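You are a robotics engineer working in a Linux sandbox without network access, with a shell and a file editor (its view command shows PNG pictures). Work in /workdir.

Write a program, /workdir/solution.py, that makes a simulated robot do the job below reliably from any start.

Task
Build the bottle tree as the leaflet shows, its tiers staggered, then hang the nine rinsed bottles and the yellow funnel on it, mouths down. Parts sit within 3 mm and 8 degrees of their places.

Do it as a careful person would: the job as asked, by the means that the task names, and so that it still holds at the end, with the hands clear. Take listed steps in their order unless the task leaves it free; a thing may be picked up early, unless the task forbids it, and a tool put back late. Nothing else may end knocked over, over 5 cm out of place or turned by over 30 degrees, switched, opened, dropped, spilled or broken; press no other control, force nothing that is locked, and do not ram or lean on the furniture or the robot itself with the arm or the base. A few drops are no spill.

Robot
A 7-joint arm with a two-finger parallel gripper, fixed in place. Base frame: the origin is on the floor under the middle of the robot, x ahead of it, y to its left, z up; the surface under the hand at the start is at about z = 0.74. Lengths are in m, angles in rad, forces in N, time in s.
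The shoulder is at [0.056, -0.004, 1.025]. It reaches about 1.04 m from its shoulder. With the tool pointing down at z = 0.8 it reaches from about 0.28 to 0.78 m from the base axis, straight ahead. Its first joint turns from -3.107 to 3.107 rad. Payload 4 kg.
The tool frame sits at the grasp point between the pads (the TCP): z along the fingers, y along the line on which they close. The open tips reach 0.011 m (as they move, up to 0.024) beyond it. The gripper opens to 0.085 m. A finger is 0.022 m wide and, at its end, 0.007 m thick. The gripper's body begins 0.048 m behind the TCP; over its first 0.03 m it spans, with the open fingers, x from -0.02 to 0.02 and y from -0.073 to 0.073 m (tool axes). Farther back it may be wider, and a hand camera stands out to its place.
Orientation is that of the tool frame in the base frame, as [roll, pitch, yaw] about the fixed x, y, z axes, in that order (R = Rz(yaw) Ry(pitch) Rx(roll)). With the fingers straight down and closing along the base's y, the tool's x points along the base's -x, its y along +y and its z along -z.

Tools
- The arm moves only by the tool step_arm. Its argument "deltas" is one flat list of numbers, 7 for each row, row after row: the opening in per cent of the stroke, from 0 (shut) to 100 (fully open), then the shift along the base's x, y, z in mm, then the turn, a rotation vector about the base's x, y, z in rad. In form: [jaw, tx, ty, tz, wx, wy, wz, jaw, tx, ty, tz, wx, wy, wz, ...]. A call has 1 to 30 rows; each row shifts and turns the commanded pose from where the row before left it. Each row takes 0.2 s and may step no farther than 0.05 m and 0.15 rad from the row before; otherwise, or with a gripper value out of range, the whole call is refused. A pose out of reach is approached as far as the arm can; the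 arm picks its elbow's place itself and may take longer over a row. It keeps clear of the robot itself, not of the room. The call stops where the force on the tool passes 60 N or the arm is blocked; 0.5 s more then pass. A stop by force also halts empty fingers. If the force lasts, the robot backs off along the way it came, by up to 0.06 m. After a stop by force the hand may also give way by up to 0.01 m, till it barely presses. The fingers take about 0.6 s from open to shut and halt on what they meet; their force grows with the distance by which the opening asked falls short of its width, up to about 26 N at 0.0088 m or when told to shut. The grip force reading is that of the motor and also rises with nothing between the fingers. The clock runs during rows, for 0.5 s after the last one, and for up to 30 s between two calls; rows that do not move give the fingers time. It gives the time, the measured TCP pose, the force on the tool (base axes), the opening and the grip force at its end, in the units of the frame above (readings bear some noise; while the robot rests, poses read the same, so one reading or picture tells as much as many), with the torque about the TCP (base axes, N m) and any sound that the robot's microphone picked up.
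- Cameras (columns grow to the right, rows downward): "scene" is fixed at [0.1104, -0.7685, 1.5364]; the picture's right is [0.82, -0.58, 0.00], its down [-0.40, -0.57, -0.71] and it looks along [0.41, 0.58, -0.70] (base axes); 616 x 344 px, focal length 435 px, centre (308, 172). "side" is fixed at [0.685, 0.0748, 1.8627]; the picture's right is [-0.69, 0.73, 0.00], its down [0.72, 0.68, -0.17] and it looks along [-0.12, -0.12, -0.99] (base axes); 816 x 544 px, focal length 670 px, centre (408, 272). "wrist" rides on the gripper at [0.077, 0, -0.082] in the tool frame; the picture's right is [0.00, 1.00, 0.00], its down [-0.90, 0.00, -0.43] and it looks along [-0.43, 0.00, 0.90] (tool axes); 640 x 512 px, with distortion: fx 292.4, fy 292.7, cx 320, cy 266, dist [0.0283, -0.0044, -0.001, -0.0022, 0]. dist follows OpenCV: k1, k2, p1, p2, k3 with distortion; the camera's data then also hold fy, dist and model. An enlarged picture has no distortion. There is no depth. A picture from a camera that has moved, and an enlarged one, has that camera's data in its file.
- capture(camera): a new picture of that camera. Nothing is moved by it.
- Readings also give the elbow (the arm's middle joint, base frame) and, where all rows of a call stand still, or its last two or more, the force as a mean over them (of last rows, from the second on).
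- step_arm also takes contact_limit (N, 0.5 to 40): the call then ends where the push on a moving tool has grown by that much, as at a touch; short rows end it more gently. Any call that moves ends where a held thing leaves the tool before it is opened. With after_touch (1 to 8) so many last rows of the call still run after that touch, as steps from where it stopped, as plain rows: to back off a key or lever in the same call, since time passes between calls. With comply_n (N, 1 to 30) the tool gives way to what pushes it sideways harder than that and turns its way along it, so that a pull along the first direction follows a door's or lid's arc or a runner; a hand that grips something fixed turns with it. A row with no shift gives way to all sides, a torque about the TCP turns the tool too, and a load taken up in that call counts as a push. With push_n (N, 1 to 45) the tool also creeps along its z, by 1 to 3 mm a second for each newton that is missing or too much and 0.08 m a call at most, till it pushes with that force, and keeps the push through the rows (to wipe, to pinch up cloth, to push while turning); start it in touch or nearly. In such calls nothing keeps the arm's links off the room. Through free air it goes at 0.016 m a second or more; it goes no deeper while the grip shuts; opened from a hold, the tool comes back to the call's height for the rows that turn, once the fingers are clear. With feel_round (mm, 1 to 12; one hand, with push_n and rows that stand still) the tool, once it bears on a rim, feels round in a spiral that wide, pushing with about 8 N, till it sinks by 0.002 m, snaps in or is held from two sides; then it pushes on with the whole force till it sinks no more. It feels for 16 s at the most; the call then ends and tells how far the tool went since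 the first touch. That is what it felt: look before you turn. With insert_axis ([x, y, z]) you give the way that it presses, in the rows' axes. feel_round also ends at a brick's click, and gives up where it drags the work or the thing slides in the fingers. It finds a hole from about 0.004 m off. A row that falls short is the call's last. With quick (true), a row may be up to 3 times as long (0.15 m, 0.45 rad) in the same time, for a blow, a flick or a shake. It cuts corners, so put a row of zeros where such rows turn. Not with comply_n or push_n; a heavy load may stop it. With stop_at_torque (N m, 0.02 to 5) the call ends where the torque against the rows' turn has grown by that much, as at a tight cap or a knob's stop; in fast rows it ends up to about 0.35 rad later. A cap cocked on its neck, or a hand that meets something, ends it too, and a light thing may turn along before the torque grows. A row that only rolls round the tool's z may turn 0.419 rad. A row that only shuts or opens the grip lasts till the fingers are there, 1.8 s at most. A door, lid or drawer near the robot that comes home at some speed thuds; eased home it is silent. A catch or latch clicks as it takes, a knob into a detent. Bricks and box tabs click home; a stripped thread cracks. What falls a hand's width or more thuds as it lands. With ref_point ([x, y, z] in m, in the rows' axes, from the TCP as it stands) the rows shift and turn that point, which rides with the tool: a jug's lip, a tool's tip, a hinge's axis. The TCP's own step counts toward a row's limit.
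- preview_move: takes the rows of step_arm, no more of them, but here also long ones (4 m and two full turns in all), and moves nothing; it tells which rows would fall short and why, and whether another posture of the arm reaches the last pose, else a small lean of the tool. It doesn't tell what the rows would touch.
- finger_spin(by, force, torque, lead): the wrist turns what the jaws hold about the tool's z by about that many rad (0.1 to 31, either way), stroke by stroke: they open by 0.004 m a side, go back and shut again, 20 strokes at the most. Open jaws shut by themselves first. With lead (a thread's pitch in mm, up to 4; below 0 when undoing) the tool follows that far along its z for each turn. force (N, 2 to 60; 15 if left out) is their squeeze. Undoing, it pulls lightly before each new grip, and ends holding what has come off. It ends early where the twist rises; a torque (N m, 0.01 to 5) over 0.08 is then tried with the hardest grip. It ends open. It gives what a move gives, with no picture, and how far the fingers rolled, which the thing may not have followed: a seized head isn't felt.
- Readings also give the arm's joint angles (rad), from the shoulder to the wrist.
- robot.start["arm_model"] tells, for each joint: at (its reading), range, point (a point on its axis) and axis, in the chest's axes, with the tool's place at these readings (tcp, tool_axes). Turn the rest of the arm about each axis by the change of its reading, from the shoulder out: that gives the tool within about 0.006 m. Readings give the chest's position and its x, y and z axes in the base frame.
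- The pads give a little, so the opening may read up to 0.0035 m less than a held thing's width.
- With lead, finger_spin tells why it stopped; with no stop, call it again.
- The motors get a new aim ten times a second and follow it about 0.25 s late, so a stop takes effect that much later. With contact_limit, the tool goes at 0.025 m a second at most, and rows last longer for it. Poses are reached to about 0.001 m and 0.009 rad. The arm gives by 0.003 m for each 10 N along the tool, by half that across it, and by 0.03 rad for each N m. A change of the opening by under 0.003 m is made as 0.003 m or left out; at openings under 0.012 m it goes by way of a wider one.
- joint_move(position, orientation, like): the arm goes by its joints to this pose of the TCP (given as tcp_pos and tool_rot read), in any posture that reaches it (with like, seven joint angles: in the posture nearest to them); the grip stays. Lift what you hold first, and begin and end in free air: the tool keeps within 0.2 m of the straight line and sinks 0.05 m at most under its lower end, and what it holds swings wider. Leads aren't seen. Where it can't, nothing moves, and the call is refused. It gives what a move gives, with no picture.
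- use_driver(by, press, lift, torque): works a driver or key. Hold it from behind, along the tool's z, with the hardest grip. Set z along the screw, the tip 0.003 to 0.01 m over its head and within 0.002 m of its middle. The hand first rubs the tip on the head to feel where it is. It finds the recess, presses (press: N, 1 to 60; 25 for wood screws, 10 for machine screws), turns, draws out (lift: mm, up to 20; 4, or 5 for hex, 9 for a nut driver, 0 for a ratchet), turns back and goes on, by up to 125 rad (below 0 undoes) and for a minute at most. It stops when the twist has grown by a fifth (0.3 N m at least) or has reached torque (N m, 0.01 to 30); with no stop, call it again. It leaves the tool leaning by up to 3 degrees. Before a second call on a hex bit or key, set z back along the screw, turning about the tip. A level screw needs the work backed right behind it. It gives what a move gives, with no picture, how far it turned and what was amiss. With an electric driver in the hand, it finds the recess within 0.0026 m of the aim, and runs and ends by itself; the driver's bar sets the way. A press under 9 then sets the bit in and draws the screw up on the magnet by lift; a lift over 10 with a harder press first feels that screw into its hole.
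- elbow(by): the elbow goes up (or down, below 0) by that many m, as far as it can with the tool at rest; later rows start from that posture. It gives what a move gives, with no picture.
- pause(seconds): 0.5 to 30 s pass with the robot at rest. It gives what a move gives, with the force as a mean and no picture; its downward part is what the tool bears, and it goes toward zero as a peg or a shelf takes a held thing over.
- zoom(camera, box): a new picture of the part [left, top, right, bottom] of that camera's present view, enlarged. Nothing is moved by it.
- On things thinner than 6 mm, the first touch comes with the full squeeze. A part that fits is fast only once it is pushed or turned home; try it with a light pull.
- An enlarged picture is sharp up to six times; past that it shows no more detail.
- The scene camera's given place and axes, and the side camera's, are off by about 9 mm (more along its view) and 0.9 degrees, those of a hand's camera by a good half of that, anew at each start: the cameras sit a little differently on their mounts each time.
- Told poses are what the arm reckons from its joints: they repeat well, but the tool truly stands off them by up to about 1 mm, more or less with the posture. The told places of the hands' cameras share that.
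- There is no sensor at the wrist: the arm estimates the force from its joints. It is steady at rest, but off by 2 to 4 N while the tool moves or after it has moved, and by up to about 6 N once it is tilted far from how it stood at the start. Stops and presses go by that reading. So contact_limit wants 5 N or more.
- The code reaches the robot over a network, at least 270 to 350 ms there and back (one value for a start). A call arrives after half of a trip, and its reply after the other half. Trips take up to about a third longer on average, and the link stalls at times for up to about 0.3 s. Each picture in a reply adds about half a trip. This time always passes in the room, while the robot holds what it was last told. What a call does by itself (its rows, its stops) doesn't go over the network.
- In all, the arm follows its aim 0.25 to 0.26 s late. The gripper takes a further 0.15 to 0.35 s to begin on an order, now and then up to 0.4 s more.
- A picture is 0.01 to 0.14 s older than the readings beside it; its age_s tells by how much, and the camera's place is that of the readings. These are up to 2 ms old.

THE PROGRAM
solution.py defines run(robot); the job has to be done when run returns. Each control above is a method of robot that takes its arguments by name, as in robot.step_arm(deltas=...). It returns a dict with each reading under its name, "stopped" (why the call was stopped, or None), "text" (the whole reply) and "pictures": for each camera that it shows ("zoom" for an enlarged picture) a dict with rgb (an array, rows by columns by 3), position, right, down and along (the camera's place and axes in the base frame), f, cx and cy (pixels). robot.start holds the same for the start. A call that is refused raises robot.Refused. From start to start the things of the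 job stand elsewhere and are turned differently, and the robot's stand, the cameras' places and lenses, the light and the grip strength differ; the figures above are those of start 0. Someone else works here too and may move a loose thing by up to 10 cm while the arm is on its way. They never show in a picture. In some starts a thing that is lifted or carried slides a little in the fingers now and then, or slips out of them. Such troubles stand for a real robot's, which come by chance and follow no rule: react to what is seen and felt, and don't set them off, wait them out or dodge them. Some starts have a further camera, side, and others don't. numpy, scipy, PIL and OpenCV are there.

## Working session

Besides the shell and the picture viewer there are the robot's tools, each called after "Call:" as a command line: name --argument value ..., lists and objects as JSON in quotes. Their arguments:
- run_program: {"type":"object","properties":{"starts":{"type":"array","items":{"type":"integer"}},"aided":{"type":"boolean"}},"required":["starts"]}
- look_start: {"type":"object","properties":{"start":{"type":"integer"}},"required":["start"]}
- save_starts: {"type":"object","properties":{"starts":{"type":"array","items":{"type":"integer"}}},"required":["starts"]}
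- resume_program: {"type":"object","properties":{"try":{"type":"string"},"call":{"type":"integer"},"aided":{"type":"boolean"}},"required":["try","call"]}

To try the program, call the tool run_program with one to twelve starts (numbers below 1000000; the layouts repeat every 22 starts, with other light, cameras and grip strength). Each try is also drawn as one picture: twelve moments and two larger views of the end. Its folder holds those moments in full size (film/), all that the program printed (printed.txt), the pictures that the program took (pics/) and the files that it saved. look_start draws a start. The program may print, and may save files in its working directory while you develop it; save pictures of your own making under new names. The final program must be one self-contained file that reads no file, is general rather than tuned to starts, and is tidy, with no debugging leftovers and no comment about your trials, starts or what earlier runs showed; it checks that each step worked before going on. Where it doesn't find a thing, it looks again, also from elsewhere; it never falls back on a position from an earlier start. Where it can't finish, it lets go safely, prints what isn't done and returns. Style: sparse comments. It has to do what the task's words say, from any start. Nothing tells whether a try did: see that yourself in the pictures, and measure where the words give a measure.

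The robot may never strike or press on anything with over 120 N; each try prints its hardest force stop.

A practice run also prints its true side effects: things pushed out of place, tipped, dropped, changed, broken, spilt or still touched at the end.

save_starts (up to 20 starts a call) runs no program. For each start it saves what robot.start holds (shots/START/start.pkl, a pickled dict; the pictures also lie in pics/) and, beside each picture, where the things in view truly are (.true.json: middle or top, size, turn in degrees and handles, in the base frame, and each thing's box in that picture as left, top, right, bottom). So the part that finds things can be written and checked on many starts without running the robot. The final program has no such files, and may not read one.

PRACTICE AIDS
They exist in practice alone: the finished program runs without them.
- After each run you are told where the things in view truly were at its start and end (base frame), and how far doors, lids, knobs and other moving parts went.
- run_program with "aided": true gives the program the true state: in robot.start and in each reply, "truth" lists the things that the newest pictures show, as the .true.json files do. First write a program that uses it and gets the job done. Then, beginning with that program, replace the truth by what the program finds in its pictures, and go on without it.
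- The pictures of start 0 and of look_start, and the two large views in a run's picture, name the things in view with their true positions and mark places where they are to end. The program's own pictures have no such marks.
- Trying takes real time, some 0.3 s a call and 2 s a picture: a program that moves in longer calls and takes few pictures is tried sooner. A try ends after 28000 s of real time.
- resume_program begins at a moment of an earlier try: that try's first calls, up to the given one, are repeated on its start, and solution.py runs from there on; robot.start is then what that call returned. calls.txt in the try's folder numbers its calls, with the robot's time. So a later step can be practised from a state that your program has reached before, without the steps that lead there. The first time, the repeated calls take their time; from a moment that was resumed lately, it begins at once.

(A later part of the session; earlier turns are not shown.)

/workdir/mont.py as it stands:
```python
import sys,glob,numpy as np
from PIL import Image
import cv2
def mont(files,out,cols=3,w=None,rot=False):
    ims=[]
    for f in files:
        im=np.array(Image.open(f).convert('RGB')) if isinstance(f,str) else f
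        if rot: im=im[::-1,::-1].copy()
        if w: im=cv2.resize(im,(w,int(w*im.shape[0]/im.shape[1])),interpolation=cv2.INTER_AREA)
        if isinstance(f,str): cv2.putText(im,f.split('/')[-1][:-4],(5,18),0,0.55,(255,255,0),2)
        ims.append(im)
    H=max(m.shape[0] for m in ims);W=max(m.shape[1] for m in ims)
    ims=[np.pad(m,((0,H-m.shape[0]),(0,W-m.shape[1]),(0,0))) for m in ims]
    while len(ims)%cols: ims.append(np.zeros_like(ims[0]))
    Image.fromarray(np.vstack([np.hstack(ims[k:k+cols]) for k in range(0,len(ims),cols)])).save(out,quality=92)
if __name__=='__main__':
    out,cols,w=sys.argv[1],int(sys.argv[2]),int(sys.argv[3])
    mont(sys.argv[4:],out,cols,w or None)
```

```bash
cd /workdir; cat src/50_job.py
```

```text
# ---------------------------------------------------------------- the job

ORDER = ("dish", "spacer", "tier", "tier", "tier", "spacer", "spike", "funnel")
TIERS = (2, 3, 4)
SIZE = {"dish": 0.05, "spacer": 0.05, "tier": 0.08, "spike": 0.055, "funnel": 0.06, "bottle": 0.075}
NO_LOAD = np.zeros((0, 4))
STAND_OFF = 0.066
ALL_ROUND = np.arange(-150, 181, 30) * DEG


class Job:
    def __init__(self, robot):
        self.robot, self.arm = robot, Arm(robot)
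        self.plan = self.leaflet = self.held = self.origin = None
        self.loose, self.tree, self.hung = [], [], {}
        self.checked = False

    def parts(self, *without):
        return [p for p in (*self.loose, *self.tree, *self.hung.values()) if p not in without]

    def room(self, *without, floor=TABLE):
        return Room(floor, [p.beads for p in self.parts(*without)], self.leaflet)

    def strain(self, room, poses, width, load=NO_LOAD):
        """How awkward each pose is (10 or more if it will not do), and its posture."""
        flat = poses.reshape(-1, 4, 4)
        q, slack = self.arm.joints.solve(flat)
        clear = self.arm.clearance(room, flat, q, width, load)
        cost = sum(np.maximum(1 - x, 0) ** 2 + 10 * (x < 0) for x in (clear / 0.02, slack / 0.3))
        return cost.reshape(poses.shape[:-2]), q.reshape(poses.shape[:-2] + (7,))

    def detour(self, q):
        return 0.07 * np.abs(q - self.arm.q).max(-1)

    def face(self, target, distance, lean=0.2, ways=(0,), sides=ALL_ROUND, ahead=15 * DEG):
        """Points the camera down at the target, from the handiest of several poses."""
        arm, room = self.arm, self.room(floor=TABLE + 0.04)
        out, extra = heading(target - arm.joints.shoulder), np.array([0, -0.15, 0.2, 0.45, 0.8])
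        poses = np.array([[aimed(target, distance, (lean + more) * level(out + way) - UP, level(out + side), ahead)
                           for way in ways for side in sides] for more in extra])
        arm.jaw = 100.0
        cost, q = self.strain(room, poses, 0.085)
        cost += 1.5 * np.abs(extra)[:, None] + self.detour(q)
        if cost.min() >= 10:
            raise Trouble("a place cannot be looked at")
        arm.travel(poses.reshape(-1, 4, 4)[cost.argmin()], room)

    def look(self, target, distance, radius=None, **how):
        self.face(target, distance, **how)
        return self.arm.snap(target if radius else None, radius)

    # ---- finding things

    def survey(self):
        self.loose, self.tree, self.arm.mount[:] = [], [], 0
        scene = View(self.robot.start["pictures"]["scene"])
        dish = Plan([scene], TABLE + 0.02).largest("red", 0.05, 0.08)
        middle = heading(self.arm.T[:3, 3] if dish is None else dish)
        views = []
        for a in middle + np.array([0.5, 0, -0.5]) * np.copysign(1, wrap(heading(self.arm.T[:3, 3]) - middle)):
            T = aimed(0.72 * level(a) + TABLE * UP, 0.62, 0.45 * level(a) - UP, level(a), 20 * DEG)
            self.arm.travel(T, Room(TABLE + 0.2, leaflet=self.leaflet))
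            views.append(self.arm.snap())
        dish = self.spot_dish(views)
        self.leaflet = Plan(views, TABLE + 0.003).find_leaflet(dish)
        self.tree = [Part("dish", pose(dish))]
        self.measure_tree(views, self.arm.mount)
        self.leaflet = Plan(views, TABLE + 0.003).find_leaflet(dish)
        plan = Plan(views, TABLE, self.leaflet)
        mat = plan.largest("pale", 0.12, 0.15)
        self.plan = plan
        for view in views:
            self.take_stock(view)
        if mat is not None:
            self.find_bottles(mat)

    def spot_dish(self, views):
        dish = Plan(views, TABLE + 0.02, self.leaflet).largest("red", 0.07, 0.12)
        if dish is None:
            raise Trouble("the dish is not to be seen")
        return dish - 0.02 * UP

    def move_tree(self, T):
        move = T @ inv(self.tree[0].T)
        for part in (*self.tree, *self.hung.values()):
            part.T = move @ part.T

    def measure_tree(self, wide=(), mount=None):
        """Fits the tree to pictures from three sides; with a mount, the hand camera's error too."""
        dish, height = self.tree[0], self.tree[-1].T[2, 3] - TABLE
        far = [self.look(dish.middle, distance + height, 0.135, sides=[side]) for side, distance in ((0, 0.38), (1.4, 0.27), (-1.4, 0.3))]
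        reds = [cv2.GaussianBlur(100 * v.colours["red"].astype(np.float32), (0, 0), 1.5) for v in far]
        self.move_tree(refine(far, RIM, dish.T, [0.02, 0.02, 0, 0, 0, 0], [20, 15, 10, 5, 2], mount=mount, images=reds)[0])
        near = [self.look(self.tree[-1].middle, 0.16 + height, 0.045 + height / 2, lean=0.2 + height, ways=[side * height * 2],
                          sides=[side], ahead=18 * DEG) for side in (-1.7, 0, 1.7)]
        model = placed(shape(self.tree), inv(dish.T))
        fits = [refine(near, model, dish.T @ S, [0.003, 0.003, 0, 0, 0, 0.15], [3, 2, 1, 1]) for S in spins(range(-24, 36, 12))]
        views = [*wide, *far, *near]
        T, _ = refine(views, model, max(fits, key=lambda f: f[1])[0], [0.005, 0.005, 0, 0, 0, 0.1], [3, 2, 1.5, 1, 1], mount=mount)
        self.move_tree(T)
        shares = [refine([view], model, T, np.zeros(6), [2])[1] for view in views if view.shows(dish.middle[None])[0]]
        say("tree", np.round(shares, 2), T[:3, 3], heading(T[:3, 0]) / DEG, self.arm.mount * 1000)
        if min(shares) < 0.3:
            raise Trouble("the tree did not stay where it was")
        return near

    def find_tree(self):
        """Finds the tree anew, and strikes off what does not sit on it."""
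        dish = self.tree[0]
        self.move_tree(shifted(dish.T, self.spot_dish([self.look(dish.middle, 0.52)]) - dish.T[:3, 3]))
        views = self.measure_tree()
        while len(self.tree) > 1:
            top, blockers = self.tree[-1], shape(self.tree[:-1])
            fits = [refine(views, MODEL[top.kind], shifted(top.T, z * UP), [0.004, 0.004, 0.004, 0.1, 0.1, 0.1],
                           [5, 3, 2, 1, 1], blockers=blockers) for z in (0, 0.007, 0.014)]
            T, share = max(fits, key=lambda f: f[1])
            say("top", top.kind, np.round(np.array(gap(top.T, T)).ravel() * 1000, 1), share)
            if share > 0.35 and self.is_seated(top, T):
                break
            self.tree.pop()
            self.hung = {peg: bottle for peg, bottle in self.hung.items() if peg[0] < len(self.tree)}
            if share > 0.35:
                self.loose.append(Part(top.kind, T, -5))
                break
            self.search(top.kind, top.middle)

    def is_seated(self, part, T):
        loose = 2 if part.kind == "funnel" else 1
        return norm(T[:3, 3] - part.T[:3, 3]) < 0.004 * loose and slant(T[:3, 2]) < 6 * DEG * loose

    def add(self, part):
        self.loose = [p for p in self.loose if not overlap(p, part)] + [part]

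    def take_stock(self, view):
        """Has a close look at every patch of colour that the known parts do not explain."""
        for colour, near in patches(view, self.plan, self.parts()):
            known = self.parts()
            if norm(near[:2]) > 1.05 or any(norm((p.middle - near)[:2]) < 0.6 * SIZE[p.kind] for p in known):
                continue
            close = self.look(near + 0.03 * UP, 0.3, 0.11 if colour == "red" else 0.08, lean=0.55, ways=np.arange(-2, 3) * 45 * DEG)
            part, score = identify(close, colour, near, known)
            say("stock", colour, near, part and (part.kind, part.T[:3, 3], round(slant(part.T[:3, 2]) / DEG)), round(score, 2))
            if score > 0.3:
                self.add(part)

    def find_bottles(self, spot):
        middle = np.r_[spot[:2], TABLE + MAT + BOTTLE_RADIUS]
        self.face(middle, 0.46, lean=0.0)
        tiles = [self.arm.snap(middle + 0.11 * self.arm.T[:3, :3] @ [x, y, 0], 0.135) for x in (-1, 1) for y in (-1, 1)]
        view = overhead(tiles, middle, 0.25)
        leaflet = behind_leaflet(view, self.leaflet).astype(np.float32)
        found = lying_bottles(view, middle, 0.23)
        say("bottles", np.round([s for _, s in found], 2))
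        for bottle, score in found:
            uv = view.pixel(bottle.beads[:, :3])
            if score > 0.2 and self.plan.covers(bottle.middle) and not sample(leaflet, uv).any() \
                    and not any(overlap(bottle, p) for p in self.parts() if p.kind != "bottle" or p not in self.loose):
                bare = sample(view.colours["blue"].astype(np.float32), view.pixel(bottle.middle + lattice(0.03, 0.01, *np.eye(3)[:2])))
                self.add(Part("bottle", shifted(bottle.T, -MAT * UP * (bare.mean() > 0.5)), 20 * max(0, 0.3 - score)))

    def search(self, kind, hint):
        """Looks for one more part of this kind: round the hint, then all over the table."""
        spots = self.plan.X[::80, ::80][self.plan.top[::80, ::80]]
        spots = spots[(norm(spots[:, :2]) < 0.9) & (self.room(*self.parts(), floor=0).clearance(spheres_at(spots, 0)[:, None]) > 0.06)]
        count, seen = self.count(kind), np.full((1, 3), 9.0)
        for spot in [np.r_[hint[:2], TABLE], *spots[np.argsort(norm(spots - hint))]]:
            if self.count(kind) > count:
                return
            if norm(seen - spot).min() > 0.12:
                seen = np.vstack([seen, spot])
                try:
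                    self.find_bottles(spot) if kind == "bottle" else self.take_stock(self.look(spot, 0.5))
                except Trouble as trouble:
                    print("While searching:", trouble)

    def count(self, kind):
        return sum(p.kind == kind and p.doubt < 1 for p in self.loose)

    # ---- taking a thing and letting go

    def sight(self, part):
        """Measures a loose part anew and tells how far it stood off."""
        view = self.arm.snap(part.middle, SIZE[part.kind])
        if part.kind == "bottle":
            turned = Part("bottle", about(part.middle, np.pi * UP) @ part.T)
            T, score = max((fit_lying(view, p, 0.03, 0.008) for p in (part, turned)), key=lambda f: f[1])
        else:
            T, score = fit_standing(view, part, 0.012, shape(self.parts(part)))
        off = part.off(T)
        say("sight", part.kind, round(off * 1000, 1), round(score, 2))
        if score < (0.25 if part.kind == "bottle" else 0.35):
            return np.inf
        part.T = T
        return off

    def fetch(self, kind, later):
        """Takes a part of this kind, by a grip that also suits its place; later rates the grips for that."""
        holds, costs = grips(kind)
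        costs = costs + later(holds)
        for _ in range(5):
            if not any(p.kind == kind for p in self.loose):
                self.search(kind, self.tree[0].middle)
            plans = []
            for part in [p for p in self.loose if p.kind == kind]:
                poses = part.T @ holds
                cost, q = self.strain(self.room(part), np.array([poses, backed(poses, 0.07)]), GRIP_WIDTH[kind] + 0.02)
                cost = costs + cost.sum(0) + self.detour(q[1])
                if cost.min() < 10:
                    plans.append((cost.min() + part.doubt, part, holds[cost.argmin()]))
            if not plans:
                raise Trouble(f"there is no {kind} that can be taken")
            cost, part, hold = min(plans, key=lambda p: p[0])
            say("plan", kind, round(cost, 2))
            if self.grasp(part, hold):
                return
        raise Trouble(f"a {kind} could not be taken")

    def grasp(self, part, hold):
        arm, width = self.arm, GRIP_WIDTH[part.kind]
        arm.jaw = (width + 0.02) / 0.00085
        arm.travel(backed(part.T @ hold, 0.07), self.room())
        off = self.sight(part)
        if off < 0.015:
            goal = part.T @ hold
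            arrived = arm.line(backed(goal, 0.03)) and arm.line(goal, 0.01, contact_limit=8)
            off = self.sight(part)
            if (arrived or norm(gap(arm.T, goal)[0]) < 0.003) and off < 0.005:
                arm.set_jaw(0)
                say("grip", arm.width)
                if abs(arm.width - width) < 0.005:
                    self.lift(part)
                    return True
                arm.set_jaw(width + 0.02)
            arm.line(backed(goal, 0.07))
        part.doubt += 0.3
        if off == np.inf:
            self.loose.remove(part)
            if part.doubt < 1.3:
                self.search(part.kind, part.middle)
        return False

    def lift(self, part):
        arm = self.arm
        self.loose.remove(part)
        if part.doubt >= 0:
            self.origin = part.T
        self.held = Part(part.kind, shifted(inv(arm.T) @ part.T, [0, -(inv(arm.T) @ np.r_[part.middle, 1])[1], 0]))
        arm.load = self.held.beads
        if not arm.line(shifted(arm.aim, 0.05 * (UP if part.doubt < 0 else unit(2 * UP - arm.aim[:3, 2])))):
            raise Trouble(arm.stopped or "the arm did not rise")

    def is_held(self):
        return self.arm.width > GRIP_WIDTH[self.held.kind] - 0.006

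    def sight_held(self, view):
        """Measures how the part lies in the fingers now."""
        part = Part(self.held.kind, self.arm.T @ self.held.T)
        T, score = fit_held(view, part, self.arm.T)
        say("held", part.kind, np.round(np.array(gap(part.T, T)).ravel() @ np.kron(np.eye(2), self.arm.T[:3, :3]) * 1000, 1), round(score, 2))
        if not self.is_held() or score < 0.3:
            raise Trouble(f"the {part.kind} is not in the fingers as it was")
        if part.kind != "bottle" or part.off(T) > 0.0025:
            self.held.T = inv(self.arm.T) @ T
            self.arm.load = self.held.beads

    def sight_tree(self, view, part, blockers):
        T, share = refine([view], MODEL[part.kind], part.T, [0.002, 0.002, 0.0003, 0, 0, 0.03], [3, 2, 1, 1], blockers=blockers)
        say("target", part.kind, np.round(np.array(gap(part.T, T)).ravel() * 1000, 1), round(share, 2))
        if share < 0.35:
            raise Trouble("the tree is not where it was")
        part.T = T

    def release(self, retreat):
        self.arm.set_jaw(GRIP_WIDTH[self.held.kind] + 0.018)
        self.held, self.arm.load = None, NO_LOAD
        self.arm.line(backed(self.arm.aim, retreat))

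    def put_back(self):
        arm, kind = self.arm, self.held.kind
        places = self.origin @ spins(range(0, 360, SYMMETRY[kind]))
        goals = places @ inv(self.held.T)
        cost, q = self.strain(self.room(), np.array([goals, shifted(goals, 0.05 * UP)]), GRIP_WIDTH[kind] + 0.018)
        k = (cost.sum(0) + self.detour(q[1])).argmin()
        arm.travel(shifted(goals[k], 0.05 * UP), self.room())
        arm.line(shifted(goals[k], 0.001 * UP), 0.005, contact_limit=6)
        self.loose.append(Part(kind, places[k]))
        self.release(0.07)

    def free_hand(self):
        """Puts back what is held; if it has fallen, looks where it went."""
        if self.held and self.is_held():
            self.put_back()
        elif self.held:
            kind, below = self.held.kind, self.arm.T[:3, 3]
            self.release(0.03)
            self.search(kind, below)

    # ---- building

    def seat_poses(self, kind):
        below = self.tree[-1]
        yaws = np.arange(0, 360, 30 if kind == "funnel" else 60)
        if kind == "tier":
            away = heading(below.T[:3, 3] - self.arm.joints.shoulder)
            turn = below.kind == "tier" or abs(wrap(heading(below.T[:3, 0]) - away, 120 * DEG)) < 30 * DEG
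            yaws = yaws[int(turn)::2]
        return shifted(below.T, SEAT[below.kind] * UP) @ spins(yaws)

    def hover(self, kind, goal):
        return shifted(goal, UP * (0.085 if kind == "funnel" else 0.04) - 0.045 * unit(goal[..., :3, 0] * [1, 1, 0]))

    def seat_strain(self, kind, goals):
        poses = np.array([goals, self.hover(kind, goals), backed(goals, 0.07)])
        cost, q = self.strain(self.room() if kind == "tier" else self.room(self.tree[-1]), poses, GRIP_WIDTH[kind] + 0.018)
        return cost.sum(0), q[1]

    def stack(self, kind):
        arm, below = self.arm, self.tree[-1]
        self.fetch(kind, lambda holds: self.seat_strain(kind, self.seat_poses(kind)[:, None] @ holds)[0].min(0))
        places = inv(below.T) @ self.seat_poses(kind)
        goals = below.T @ places @ inv(self.held.T)
        cost, q = self.seat_strain(kind, goals)
        k = (cost + self.detour(q)).argmin()
        for _ in range(3):
            arm.travel(self.hover(kind, goals[k]), self.room())
            view = arm.snap((apply(arm.T, self.held.T[None, :3, 3])[0] + below.middle) / 2 + 0.01 * UP, 0.075)
            self.sight_held(view)
            self.sight_tree(view, below, placed(self.held.model, arm.T))
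            place = below.T @ places[k]
            if self.lower(place @ inv(self.held.T), 0.07 if kind == "funnel" else 0.024):
                self.release(0.07)
                self.tree.append(Part(kind, place))
                return self.check_top()
        raise Trouble(f"the {kind} does not go on")

    def lower(self, goal, above):
        """Brings the held part over its post and down till it bears. False if it is not home by then."""
        arm = self.arm
        over = shifted(goal, max(above, arm.aim[2, 3] - goal[2, 3]) * UP)
        if not arm.run([*between(arm.aim, over, 0.02), *between(over, shifted(goal, above * UP), 0.02), shifted(goal, above * UP)]):
            raise Trouble(arm.stopped or "the arm did not get there")
        arm.line(shifted(goal, -0.003 * UP), 0.005, contact_limit=7)
        say("seat", np.round(gap(goal, arm.T)[0] * 1000, 1), arm.force, (arm.stopped or "")[:50])
        if arm.T[2, 3] - goal[2, 3] < 0.009 or not self.is_held():
            return True
        arm.line(over)
        return False

    def check_top(self):
        top = self.tree[-1]
        view = self.arm.snap(top.middle, 0.08)
        T, share = refine([view], MODEL[top.kind], top.T, [0.003, 0.003, 0.003, 0.02, 0.02, 0.05], [3, 2, 1, 1])
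        say("after", np.round(np.array(gap(top.T, T)).ravel() * 1000, 1), round(share, 2))
        if share < 0.4 or not self.is_seated(top, T):
            raise Trouble(f"the {top.kind} is not seen in its place")
        top.T = frame([*T[:2, 3], top.T[2, 3]], UP, T[:3, 0])

    # ---- hanging

    def peg(self, n, k):
        return self.tree[n].T @ PEGS[k] @ pose(COLLAR * UP)

    def hang_strain(self, peg, goals):
        poses = np.array([goals, shifted(goals, STAND_OFF * peg[:3, 2]), backed(goals, 0.05)])
        cost, q = self.strain(self.room(), poses, GRIP_WIDTH["bottle"] + 0.016)
        return cost.sum(0), q[1]

    def hang(self, n, k):
        arm, peg, rolls = self.arm, self.peg(n, k), spins(range(0, 360, 15))
        self.fetch("bottle", lambda holds: self.hang_strain(peg, (peg @ rolls)[:, None] @ holds)[0].min(0))
        goals = peg @ rolls @ inv(self.held.T)
        cost, q = self.hang_strain(peg, goals)
        i = (cost + self.detour(q)).argmin()
        say("hang", n, k, "roll", i * 15, "cost", round(cost[i], 2))
        arm.travel(shifted(goals[i], STAND_OFF * peg[:3, 2]), self.room())
        for _ in range(3):
            self.sight_tree(arm.snap(peg[:3, 3] + 0.01 * peg[:3, 2], 0.06), self.tree[n], shape(p for p in self.tree if p is not self.tree[n]))
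            self.sight_held(arm.snap(apply(arm.T, self.held.middle[None])[0], 0.066))
            peg = self.peg(n, k)
            if self.thread(peg @ rolls[i] @ inv(self.held.T), peg[:3, 2]):
                self.release(0.05)
                return self.check_bottle(n, k)
        raise Trouble("a bottle does not go on its peg")

    def thread(self, goal, axis):
        """Slides the held bottle down a peg. False if it is not nearly home by then."""
        arm = self.arm
        if not arm.run([*between(arm.aim, shifted(goal, 0.058 * axis), 0.02), shifted(goal, 0.058 * axis)]):
            raise Trouble(arm.stopped or "the arm did not get there")
        arm.line(shifted(goal, 0.003 * axis), 0.005, contact_limit=7)
        short = gap(goal, arm.T)[0] @ axis
        say("on", round(short * 1000, 1), arm.force, (arm.stopped or "")[:50])
        if short < 0.012 or not self.is_held():
            return True
        arm.line(shifted(goal, STAND_OFF * axis), 0.01)
        return False

    def sagging(self, n, k):
        return Part("bottle", self.peg(n, k) @ pose(w=[0, SAG, 0]))

    def check_bottle(self, n, k):
        peg = self.peg(n, k)
        bottle = self.hung[n, k] = self.sagging(n, k)
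        T, score = fit_hung(self.arm.snap(bottle.middle, 0.075), bottle, peg, shape(self.tree))
        short = (T[:3, 3] - peg[:3, 3]) @ peg[:3, 2]
        say("hung", round(short * 1000, 1), round(score, 2))
        if score < 0.28 or short > 0.005:
            self.check_bottles([(n, k)])

    def check_bottles(self, pegs):
        """Looks at these pegs from several sides; a bottle that is missing from one is sought."""
        middle = self.tree[3].middle + 0.02 * UP
        for way in (0, -70 * DEG, 70 * DEG):
            if pegs:
                view = self.look(middle, 0.36, 0.15, lean=0.6, ways=[way])
                fits = {key: fit_hung(view, self.sagging(*key), self.peg(*key), shape(self.tree)) for key in pegs}
                say("check", {key: (round(f[1], 2), round(norm(f[0][:3, 3] - self.peg(*key)[:3, 3]) * 1000)) for key, f in fits.items()})
                pegs = [key for key, (T, score) in fits.items() if score < 0.28 or norm(T[:3, 3] - self.peg(*key)[:3, 3]) > 0.006]
        for key in pegs:
            count = self.count("bottle")
            self.search("bottle", self.hung[key].middle)
            if self.count("bottle") > count:
                del self.hung[key]
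            else:
                print("A bottle is not seen properly on its peg.")

    # ---- the whole of it

    def free_pegs(self):
        """The empty pegs from the lowest tier up; on a tier, those that point away from the robot first."""
        away = unit(self.tree[0].T[:3, 3] * [1, 1, 0])
        pegs = [(n, k) for n in TIERS for k in range(3) if (n, k) not in self.hung]
        return sorted(pegs, key=lambda key: (key[0], -self.peg(*key)[:3, 2] @ away))

    def step(self):
        """Does the next thing that the leaflet asks for."""
        if self.plan is None:
            self.survey()
        elif len(self.tree) < len(ORDER) - 1:
            self.stack(ORDER[len(self.tree)])
        elif self.free_pegs():
            self.hang(*self.free_pegs()[0])
        elif len(self.tree) < len(ORDER):
            self.stack("funnel")
        else:
            self.check_bottles(list(self.hung))
            self.checked = not self.free_pegs()

    def work(self):
        failures = 0
        for _ in range(60):
            if self.checked or failures > 4:
                return
            try:
                if failures and self.plan:
                    self.free_hand()
                    self.find_tree()
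                self.step()
                failures = 0
            except (Trouble, self.robot.Refused) as trouble:
                print("Trying again:", trouble)
                failures += 1

    def finish(self):
        if self.checked:
            return print("The tree is built; the nine bottles and the funnel hang on it.")
        try:
            if self.held and self.is_held():
                self.put_back()
        except (Trouble, self.robot.Refused) as trouble:
            print("The held part could not be put back:", trouble)
        self.arm.line(shifted(self.arm.aim, 0.05 * UP), contact_limit=8)
        print("Not done:", ", ".join([*ORDER[max(1, len(self.tree)):], f"{9 - len(self.hung)} bottles"]))


def run(robot):
    job = Job(robot)
    job.work()
    job.finish()
```

```bash
cd /workdir; cat dev/log.py; cat lib.py
```

```text
import pickle,sys,time,traceback
np.set_printoptions(precision=4,suppress=True,linewidth=170)
LOG=[]; NOTES=open('notes.txt','w'); CUR={}
def say(*a): print(f"[{len(LOG)-1} {CUR.get('t','')}]",*a,file=NOTES,flush=True)
_print=print
def print(*a,**k):
    _print(*a,**k)
    if 'file' not in k: say('PRINT',*a)
class Tap:
    def __init__(s,robot): s.r=robot
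    def __getattr__(s,n):
        a=getattr(s.r,n)
        if n in('start','Refused'): return a
        def f(**k):
            r=a(**k); CUR['t']=r.get('time_s'); CUR['n']=CUR.get('n',0)+1
            if r.get('truth') is not None: CUR['truth']=r['truth']
            if 'sound' in r['text'] or (r.get('stopped') and 'as much as was asked' not in r['stopped']): print('!! call',CUR['n'],(r.get('stopped') or '')[:60],[l for l in r['text'].split('\n') if l.split(':')[0] in('time_s','tcp_pos','width') or 'sound' in l])
            return r
        return f
def run(robot):
    j=Job(Tap(robot)); snap=j.arm.snap
    def tapped(*a,**k):
        v=snap(*a,**k); f=sys._getframe(1); tag=[]
        while f and f.f_code.co_name!='step' and f.f_code.co_name!='work': tag.append(f.f_code.co_name); f=f.f_back
        d={a:b for a,b in v.__dict__.items() if a not in('tone','rgb')}; d['png']=cv2.imencode('.png',v.rgb)[1]
        LOG.append(dict(tag=' '.join(tag),view=d,truth=CUR.get('truth'),T=j.arm.T,width=j.arm.width,mount=j.arm.mount.copy(),target=a,leaflet=j.leaflet,call=CUR['n'],
          held=j.held and (j.held.kind,j.held.T),tree=[(p.kind,p.T) for p in j.tree],loose=[(p.kind,p.T) for p in j.loose],hung={k:p.T for k,p in j.hung.items()}))
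        return v
    j.arm.snap=tapped
    try: j.work(); j.finish()
    except Exception: print(traceback.format_exc())
    finally: print('time',CUR['t'],'cpu',round(time.process_time())); pickle.dump(LOG,open('log.pkl','wb'))
import glob,pickle,sys,time
for f in sorted(glob.glob('/workdir/src/*.py')): exec(compile(open(f).read(),f,'exec'))
from mont import mont
from PIL import Image
np.set_printoptions(precision=4,suppress=True,linewidth=170)
def revive(d):
    v=View.__new__(View); v.__dict__.update(d); v.rgb=cv2.imdecode(d['png'],1) if 'png' in d else d['rgb']; v.tone=cv2.GaussianBlur(20*np.sqrt(v.rgb.astype(np.float32)+10),(0,0),1.0); return v
def draw(v,model,im=None,col=(0,255,0),see=True,step=0.002):
    X,_=edges(model,v.eye,step); X=X[v.shows(X)]
    if see: X=X[~hidden(model,X,v.eye)]
    im=v.rgb.copy() if im is None else im
    for u in v.pixel(X): cv2.circle(im,tuple(np.round(u*8).astype(int)),5,col,-1,cv2.LINE_AA,3)
    return im
exec(open('/workdir/dev/e6.py').read().split('class Tap')[0])
RUNS=[r.split('/')[-2] for r in sorted(glob.glob('/workdir/runs/*/log.pkl'))]
def load(run):
    L=pickle.load(open(glob.glob(f'/workdir/runs/{run}/log.pkl')[0],'rb'))
    for e in L:
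        e['v']=revive(e['view'])
        if 'survey' in e['tag']: e['v'].correct(L[-1]['mount'])
    return L

def say(*a): print(*a)
```

```bash
cd /workdir; sed -n 1,185p src/20_vision.py
```

```text
# ---------------------------------------------------------------- seeing

class View:
    """A picture without distortion, with its camera's pose corrected by the mount's error."""

    def __init__(self, picture, mount=np.zeros(6), hand=None):
        self.rgb, self.f = picture["rgb"], picture["f"]
        self.middle = np.array([picture["cx"], picture["cy"]])
        self.told = frame(picture["position"], picture["along"], picture["right"])
        self.hand = np.zeros((0, 4)) if hand is None else hand
        self.tone = cv2.GaussianBlur(20 * np.sqrt(self.rgb.astype(np.float32) + 10), (0, 0), 1.0)
        self.correct(mount)

    def correct(self, mount):
        T = self.told @ pose(mount[:3], mount[3:])
        self.eye, self.R = T[:3, 3], T[:3, :3]

    def pixel(self, X):
        Y = (X - self.eye) @ self.R
        return Y[..., :2] / np.maximum(Y[..., 2:], 1e-3) * self.f + self.middle

    def on_level(self, uv, z):
        d = np.concatenate([(uv - self.middle) / self.f, np.ones(np.shape(uv)[:-1] + (1,))], -1) @ self.R.T
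        return self.eye + d * (z - self.eye[2]) / np.minimum(d[..., 2:], -1e-3)

    def scale(self, point):
        """Pixels to a metre at this point."""
        return self.f / max((point - self.eye) @ self.R[:, 2], 0.02)

    def frames(self, uv):
        return (uv > 3).all(-1) & (uv < np.array(self.rgb.shape[1::-1]) - 4).all(-1)

    def shows(self, X):
        ok, ray = self.frames(self.pixel(X)), X - self.eye
        far, ray = norm(ray), unit(ray)
        for sphere in self.hand:
            c = sphere[:3] - self.eye
            s = ray @ c
            ok &= ~((s > 0) & (s < far + 0.004) & (c @ c - s * s < sphere[3] ** 2))
        return ok

    @cached_property
    def colours(self):
        r, g, b = np.moveaxis(cv2.GaussianBlur(self.rgb, (0, 0), 0.8).astype(np.float32) + 4, -1, 0)
        red = (r > 1.5 * g) & (r > 1.5 * b) & (g < 1.7 * b)
        yellow = ~red & (g > 1.6 * b) & (r > 1.9 * b)
        cloth = (b > 1.2 * r) & (g > 50)
        blue = (b > r * (0.82 * np.median(b[cloth] / r[cloth]) if cloth.mean() > 0.03 else 1.17)) & (g > 25)
        return {"red": red, "yellow": yellow, "blue": blue, "pale": ~(red | yellow | blue) & (g > 55)}

    @cached_property
    def steps(self):
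        """Steps in colour as vectors of twice their direction's angle, of length 1 where they are strong."""
        gy, gx = np.gradient(self.tone, axis=(0, 1))
        xx, yy, xy = (gx * gx).sum(-1), (gy * gy).sum(-1), (gx * gy).sum(-1)
        return np.dstack([yy - xx, -2 * xy]) / (xx + yy + 10)[..., None]

    @cached_property
    def glints(self):
        """The same for thin bright lines, which outline a clear bottle."""
        grey = cv2.GaussianBlur(self.tone.mean(-1), (0, 0), 0.6)
        xx, yy, xy = (cv2.Sobel(grey, -1, *order, ksize=3) / 4 for order in ((2, 0), (0, 2), (1, 1)))
        d = np.dstack([xx - yy, 2 * xy])
        strength = np.clip(norm(d) / 2 - (xx + yy) / 2, 0, norm(d))
        return (unit(d) * (strength / np.hypot(strength, 1.0))[..., None]).astype(np.float32)


def overhead(views, middle, reach, cell=0.0006):
    """Pictures taken from one point, joined into one that looks straight down."""
    eye, n = views[0].eye, int(reach / cell)
    picture = {"rgb": np.zeros((2 * n, 2 * n, 3), np.uint8), "position": eye, "along": -UP, "right": level(0),
               "f": (eye[2] - middle[2]) / cell, "cx": n + (eye[0] - middle[0]) / cell, "cy": n - (eye[1] - middle[1]) / cell}
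    X = View(picture).on_level(np.mgrid[:2 * n, :2 * n].T, middle[2])
    for view in views:
        uv = view.pixel(X)
        inside = view.frames(uv)
        picture["rgb"][inside] = sample(view.rgb, uv[inside])
    return View(picture, hand=views[0].hand)


def sample(image, uv):
    flat = uv.reshape(-1, 2).astype(np.float32)
    rows = np.resize(flat, (len(flat) // 1024 + 1, 1024, 2))
    out = cv2.remap(image, rows, None, cv2.INTER_LINEAR, borderMode=cv2.BORDER_REPLICATE)
    return out.reshape((-1,) + image.shape[2:])[:len(flat)].reshape(uv.shape[:-1] + image.shape[2:])


def disc(radius):
    return cv2.getStructuringElement(cv2.MORPH_ELLIPSE, (2 * int(radius) + 1,) * 2)


def opened(mask, radius):
    return cv2.morphologyEx(mask.astype(np.uint8), cv2.MORPH_OPEN, disc(radius)) > 0


def grown(mask, radius):
    return cv2.dilate(mask.astype(np.uint8), disc(radius)) > 0


def edges(model, eye, step=0.0015):
    """Points on the creases and outlines of a model, with their tangents."""
    points, tangents = [], []
    for T, z0, z1, r0, r1, form in model:
        lines = []
        if form == HEX:
            A, B = ring(z0, r0, HEX), ring(z1, r1, HEX)
            lines = [*zip(A, np.roll(A, 1, 0)), *zip(B, np.roll(B, 1, 0)), *zip(A, B)]
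        elif z1 > z0:
            e = (eye - T[:3, 3]) @ T[:3, :3]
            k = (r0 + (r1 - r0) * (e[2] - z0) / (z1 - z0)) / (norm(e[:2]) + 1e-9)
            for u in [level(heading(e) + s * np.arccos(k)) for s in (1, -1) if abs(k) < 1]:
                lines.append((r0 * u + z0 * UP, r1 * u + z1 * UP))
        for z, r in {(z0, r0), (z1, r1)} if form == ROUND else ():
            C = ring(z, r, n=int(np.clip(6.28 * r / step, 8, 160)))
            points.append(apply(T, C))
            tangents.append(np.cross(UP, C) / r @ T[:3, :3].T)
        for a, b in lines:
            n = max(1, int(norm(b - a) / step))
            points.append(apply(T, a + (b - a) * np.arange(1, n + 1)[:, None] / (n + 1)))
            tangents.append(np.tile(T[:3, :3] @ unit(b - a), (n, 1)))
    return np.vstack(points), np.vstack(tangents)


def hidden(model, X, eye):
    d, flats = unit(eye - X), ring(0, 1, n=6)[:3]
    s = np.r_[0.0007, 0.0014, np.arange(0.002, 0.02, 0.001), np.arange(0.02, 0.2, 0.0025)]
    out = np.zeros(len(X), bool)
    for T, z0, z1, r0, r1, form in model:
        if z1 > z0 and form != CLEAR:
            o, e = (X - T[:3, 3]) @ T[:3, :3], d @ T[:3, :3]
            near = norm(np.cross(UP * (z0 + z1) / 2 - o, e)) < np.hypot(1.16 * max(r0, r1), (z1 - z0) / 2)
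            k = np.flatnonzero(near & ~out)
            Y = o[k, None] + s[:, None] * e[k, None]
            rho, z = np.abs(Y @ flats.T).max(-1) if form == HEX else norm(Y[..., :2]), Y[..., 2]
            inside = (z > z0 - 1e-5) & (z < z1 + 1e-5) & (rho < r0 + (r1 - r0) * (z - z0) / (z1 - z0) - 1.5e-4)
            out[k] = inside.any(1)
    return out


def visible_edges(view, model, blockers=(), step=0.0015):
    X, tangent = edges(model, view.eye, step)
    ok = view.shows(X)
    ok[ok] = ~hidden([*model, *blockers], X[ok], view.eye)
    return X[ok], tangent[ok]


def painted(view, clouds):
    """The pixels within the outlines of these sets of points."""
    out = np.zeros(view.rgb.shape[:2], np.uint8)
    for X in clouds:
        if ((X - view.eye) @ view.R[:, 2]).min() > 0.005:
            uv = np.round(np.clip(view.pixel(X), -4000, 4000) * 8).astype(np.int32)
            cv2.fillConvexPoly(out, cv2.convexHull(uv), 1, shift=3)
    return out > 0


def silhouette(view, model):
    return painted(view, corners(model))


def behind_hand(view):
    return painted(view, [apply(frame(s[:3], s[:3] - view.eye, view.R[:, 0]), ring(0, 1.08 * s[3])) for s in view.hand])


def nearest_edges(image, uv, n, reach):
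    """How far along each normal the best step in colour lies, and its strength."""
    s = np.arange(-reach - 1, reach + 2.0)
    line, t = uv[:, None] + s[:, None] * n[:, None], n[:, None, ::-1] * [1, -1]
    profile = sum(sample(image, line + k * t) for k in (-3, -1.5, 0, 1.5, 3)) / 5
    g = norm(np.gradient(profile.reshape(len(uv), len(s), -1), axis=1))
    peak = (g[:, 1:-1] >= g[:, :-2]) & (g[:, 1:-1] >= g[:, 2:])
    i, k = np.arange(len(uv)), (np.sqrt(g[:, 1:-1]) * peak * np.exp(-0.7 * (s[1:-1] / reach) ** 2)).argmax(1) + 1
    a, b, c = g[i, k - 1], g[i, k], g[i, k + 1]
    return s[k] + np.clip(0.5 * (a - c) / np.minimum(a - 2 * b + c, -1e-6), -1, 1), b * peak[i, k - 1]


def refine(views, model, T, spread, reaches, axes=np.eye(3), height=0.0, blockers=(), mount=None, images=None):
    """Fits a model's pose to the edges in the views.

    spread tells how far it may shift along and turn about the axes, reaches how far (mm) edges are
    sought in each round. A given mount is fitted too, in place. Also gives the share of edges that fit.
    """
    spread = np.r_[spread, np.repeat([0.006, 0.01], 3) * (mount is not None)] + 1e-7
```

```bash
cd /workdir; ls runs | tail -30; for r in runs/012_*; do echo == $r; cat $r/printed.txt | head -20; done; cat runs/012_start3*/notes.txt | head -150; nproc; free -g
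```

```text
003_start0
004_start0
005_start0
006_start0
007_start0
007_start7
008_start0
009_start0
010_start1
010_start2
010_start3
010_start4
010_start5
010_start6
011_start1
011_start10
011_start11
011_start12
011_start7
011_start8
011_start9
012_start1
012_start12
012_start3
012_start7
== runs/012_start1
Trying again: the tree is not where it was
Trying again: the tree is not where it was
Trying again: the dish is not to be seen
Trying again: there is no bottle that can be taken
Trying again: the dish is not to be seen
Trying again: the dish is not to be seen
Trying again: the dish is not to be seen
Trying again: the dish is not to be seen
Not done: funnel, 3 bottles
time 659.3 cpu 74
== runs/012_start12
Trying again: there is no bottle that can be taken
Trying again: the dish is not to be seen
Trying again: the dish is not to be seen
Trying again: the dish is not to be seen
Trying again: the dish is not to be seen
Not done: funnel, 1 bottles
time 523.0 cpu 43
== runs/012_start3
The tree is built; the nine bottles and the funnel hang on it.
time None cpu 46
== runs/012_start7
Trying again: there is no bottle that can be taken
Trying again: the dish is not to be seen
Trying again: the dish is not to be seen
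Trying again: the dish is not to be seen
Trying again: the dish is not to be seen
Not done: funnel, 5 bottles
time 393.1 cpu 31
[8 None] tree [0.76 0.81 0.8  0.96 0.93 0.94 0.79 0.71 0.65] [ 0.6303 -0.1637  0.74  ] -21.44574816414008 [-3.646   7.8243 -4.0275 -1.2035  0.6159 -5.0816]
[9 None] stock red [ 0.4816 -0.3974  0.74  ] ('tier', array([ 0.4779, -0.3947,  0.7419]), 0) 0.83
[10 None] stock red [ 0.4414 -0.5868  0.74  ] ('tier', array([ 0.4386, -0.5773,  0.7416]), 0) 0.83
[11 None] stock red [ 0.692  -0.3774  0.74  ] ('tier', array([ 0.7042, -0.3812,  0.7418]), 0) 0.81
[12 None] stock red [ 0.7131 -0.4324  0.74  ] None 0.0
[13 None] stock yellow [ 0.5782 -0.5483  0.74  ] ('funnel', array([ 0.5887, -0.558 ,  0.7422]), 0) 0.71
[14 None] stock pale [ 0.4529 -0.2974  0.74  ] ('spike', array([ 0.4555, -0.2967,  0.7406]), 0) 0.86
[15 None] stock pale [0.4295 0.0454 0.74  ] ('spacer', array([0.408 , 0.0423, 0.7685]), 124) 0.3
[16 None] stock pale [ 0.4148 -0.1052  0.74  ] ('spacer', array([ 0.4134, -0.1046,  0.7405]), 0) 0.84
[17 None] stock pale [ 0.4253 -0.0389  0.74  ] ('spacer', array([ 0.4226, -0.0363,  0.7405]), 0) 0.75
[21 None] bottles [0.42 0.41 0.41 0.41 0.36 0.36 0.35 0.35 0.32 0.23 0.2  0.19 0.15 0.15]
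[21 None] plan spacer 0.07
[22 None] sight spacer 0.5 0.8
[23 None] sight spacer 0.3 0.84
[23 111.1] grip 0.02
[24 None] held spacer [ 0.2 -0.   2.1 -2.1 -0.6  4.1] 0.86
[24 None] target dish [-0.4 -0.1  0.4 -0.   0.  -1.7] 0.95
[24 120.8] seat [-0.1  0.2  0.9] [-0.7  1.6  2.9] stopped in row 6: the force on the tool changed by
[25 None] after [ 0.  -0.2  0.4 -2.7  1.4 -1.1] 0.88
[25 None] plan tier 0.04
[26 None] sight tier 0.5 0.84
[27 None] sight tier 0.7 0.82
[27 134.4] grip 0.02
[28 None] held tier [-0.4 -0.4 -0.1 10.4  0.1  2.3] 0.79
[28 None] target spacer [ 0.1 -0.2  0.1 -0.  -0.  -5.8] 0.87
[28 144.0] seat [ 0.4 -0.1  0.3] [0.  0.8 2.6] stopped in row 6: the force on the tool changed by
[29 None] after [ 0.5  0.2  1.  -3.6 -0.1  1.6] 0.84
[29 None] plan tier 0.06
[30 None] sight tier 0.4 0.84
[31 None] sight tier 0.5 0.81
[31 158.8] grip 0.02
[32 None] held tier [-0.2 -0.2 -0.6  1.8 -3.6 -1.5] 0.71
[32 None] target tier [ 0.1 -0.2  0.4 -0.   0.   1.4] 0.83
[32 169.6] seat [-0.  -0.1  0.6] [-1.   1.7  6. ] 
[33 None] after [-0.4 -0.1  0.4 -1.8  1.  -5. ] 0.85
[33 None] plan tier 0.18
[34 None] sight tier 0.2 0.79
[35 None] sight tier 0.7 0.82
[35 184.2] grip 0.02
[36 None] held tier [-0.2 -0.3 -0.  -8.5 -2.9  3.2] 0.8
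[36 None] target tier [-0.2 -0.4  0.2 -0.  -0.  -0. ] 0.83
[36 194.4] seat [-0.1 -0.4 -0.3] [-2.4  1.5  5.8] 
[37 None] after [ 0.1  0.1  0.2 -3.3 -2.2 -5. ] 0.83
[37 None] plan spacer 0.05
[38 None] sight spacer 0.3 0.85
[39 None] sight spacer 0.2 0.82
[39 208.2] grip 0.02
[40 None] held spacer [ 0.   0.2 -0.3 -0.4 -0.   1. ] 0.87
[40 None] target tier [ 0.4 -0.2  0.  -0.   0.  -1.1] 0.82
[40 218.9] seat [-0.3 -0.6 -0.5] [0.3 2.1 4. ] 
[41 None] after [ 0.1  0.  -0.4 -1.9  0.6 -3.8] 0.87
[41 None] plan spike 0.24
[42 None] sight spike 0.4 0.83
[43 None] sight spike 0.6 0.88
[43 232.9] grip 0.036
[44 None] held spike [ 0.   0.3 -0.1 -2.5 -0.4  2.3] 0.92
[44 None] target spacer [ 0.  -0.4 -0.  -0.  -0.  -2. ] 0.87
[44 242.2] seat [-0.4 -0.7 -0.8] [0.4 1.4 4.5] 
[45 None] after [-0.6 -0.7 -0.1 -9.7  1.8 -4.1] 0.86
[45 None] plan bottle 0.56
[46 None] sight bottle 0.4 0.43
[47 None] sight bottle 0.9 0.43
[47 272.5] grip 0.0376
[47 273.9] hang 2 0 roll 75 cost 0.0
[48 None] target tier [ 0.2  1.1 -0.2 -0.   0.  -0.2] 0.89
[49 None] held bottle [  0.2  -0.3  -0.1   0.  -10.    0. ] 0.48
[49 289.6] on 2.9 [1.2 0.8 1.4] 
[50 None] hung 0.5 0.55
[50 None] plan bottle 0.47
[51 None] sight bottle 0.0 0.42
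[52 None] sight bottle 0.6 0.42
[52 310.6] grip 0.0376
[52 312.1] hang 2 2 roll 300 cost 0.0
[53 None] target tier [-1.5 -2.3 -0.4  0.   0.  22.1] 0.81
[54 None] held bottle [ 0.9 -0.3 -1.8  0.  30.  -0. ] 0.5
[54 327.1] on 2.3 [0.8 1.8 1.9] 
[55 None] hung 0.0 0.56
[55 None] plan bottle 0.44
[56 None] sight bottle 0.4 0.47
[57 None] sight bottle 0.6 0.44
[57 347.5] grip 0.0376
[57 348.9] hang 2 1 roll 300 cost 0.0
[58 None] target tier [ 0.1  1.8  0.1 -0.  -0.  -3.7] 0.8
[59 None] held bottle [-0.6 -0.  -1.3  0.  30.   0. ] 0.54
[59 361.5] on 3.4 [0.4 1.7 3.2] 
[60 None] hung -0.5 0.57
[60 None] plan bottle 0.51
[61 None] sight bottle 1.1 0.37
[62 None] sight bottle 0.7 0.46
[62 379.8] grip 0.0373
[62 381.2] hang 3 2 roll 210 cost 0.01
[63 None] target tier [-0.1 -0.6 -0.  -0.   0.  11.8] 0.98
[64 None] held bottle [ -0.2  -0.5  -1.    4.4 -10.   -9. ] 0.51
[64 393.5] on 3.4 [1.5 0.8 2.2] 
[65 None] hung -0.0 0.5
[65 None] plan bottle 0.45
[66 None] sight bottle 0.6 0.46
[67 None] sight bottle 0.6 0.45
[67 410.8] grip 0.0376
[67 412.3] hang 3 0 roll 150 cost 0.0
[68 None] target tier [ 0.1  0.5 -0.   0.   0.  -8.1] 0.62
[69 None] held bottle [ 0.1  0.  -0.9  0.  20.   0. ] 0.57
[69 421.6] on 3.7 [-0.8  1.8  1.9] 
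[70 None] hung 1.0 0.54
[70 None] plan bottle 0.5
[71 None] sight bottle 0.4 0.39
[72 None] sight bottle 0.4 0.44
[72 437.0] grip 0.0373
[72 438.5] hang 3 1 roll 240 cost 0.0
[73 None] target tier [-1.4  0.7 -0.  -0.   0.   3.4] 0.85
[74 None] held bottle [-0.8  0.  -0.5 -0.  10.  -0. ] 0.59
[74 453.6] on 2.9 [-0.7 -0.2  3.2] 
[75 None] hung -0.5 0.5
[75 None] plan bottle 0.46
[76 None] sight bottle 0.8 0.39
[77 None] sight bottle 0.4 0.42
[77 473.6] grip 0.0373
[77 475.2] hang 4 0 roll 165 cost 0.14
[78 None] target tier [-0.6  0.5 -0.  -0.  -0.   9.5] 0.94
[79 None] held bottle [ -0.1  -0.3   1.5   0.  -10.   -0. ] 0.47
[79 484.8] on 4.0 [0.3 1.5 3.6] 
[80 None] hung 1.0 0.45
[80 None] plan bottle 0.5
[81 None] sight bottle 0.6 0.44
[82 None] sight bottle 0.6 0.44
[82 501.3] grip 0.0376
[82 502.8] hang 4 2 roll 240 cost 0.0
[83 None] target tier [ -1.2  -0.4  -0.    0.   -0.  -15.4] 0.8
[84 None] held bottle [-0.7  0.  -2.2 -0.  60.   0. ] 0.47
[84 517.6] on 3.3 [-0.6  1.3  4.5] 
[85 None] hung 0.0 0.47
[85 None] plan bottle 0.39
[86 None] sight bottle 2.6 0.37
[87 None] sight bottle 0.4 0.42
[87 537.2] grip 0.0373
[87 538.6] hang 4 1 roll 315 cost 0.0
[88 None] target tier [ 1.1  0.  -0.5 -0.  -0.  -1.5] 0.79
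[89 None] held bottle [ -2.2   0.8   4.4  -4.4 -50.    9. ] 0.36
[89 553.4] on 3.7 [3.1 0.6 2.8] 
[90 None] hung 1.5 0.38
[90 None] plan funnel 0.23
[91 None] sight funnel 2.2 0.87
[92 None] sight funnel 0.9 0.69
[92 574.5] grip 0.0157
[93 None] held funnel [-0.2  0.2  1.4  1.1 14.3  0.3] 0.82
[93 None] target spike [ -0.4   2.    0.   -0.   -0.  -15.1] 0.85
[93 587.9] seat [ 0.5 -0.2  0.7] [-0.2  1.3  5.3] 
[94 None] after [ 0.3  0.7  1.6  6.9  3.4 -0. ] 0.92
[95 None] check {(2, 0): (np.float64(0.44), 2), (2, 2): (np.float64(0.51), 3), (2, 1): (np.float64(0.57), 8), (3, 2): (np.float64(0.75), 3), (3, 0): (np.float64(0.55), 4), (3, 1): (np.float64(0.64), 2), (4, 0): (np.float64(0.48), 3), (4, 2): (np.float64(0.55), 2), (4, 1): (np.float64(0.59), 9)}
[96 None] check {(2, 1): (np.float64(0.62), 3), (4, 1): (np.float64(0.58), 2)}
2
               total        used        free      shared  buff/cache   available
Mem:               3           0           3           0           0           3
Swap:              0           0           0
```

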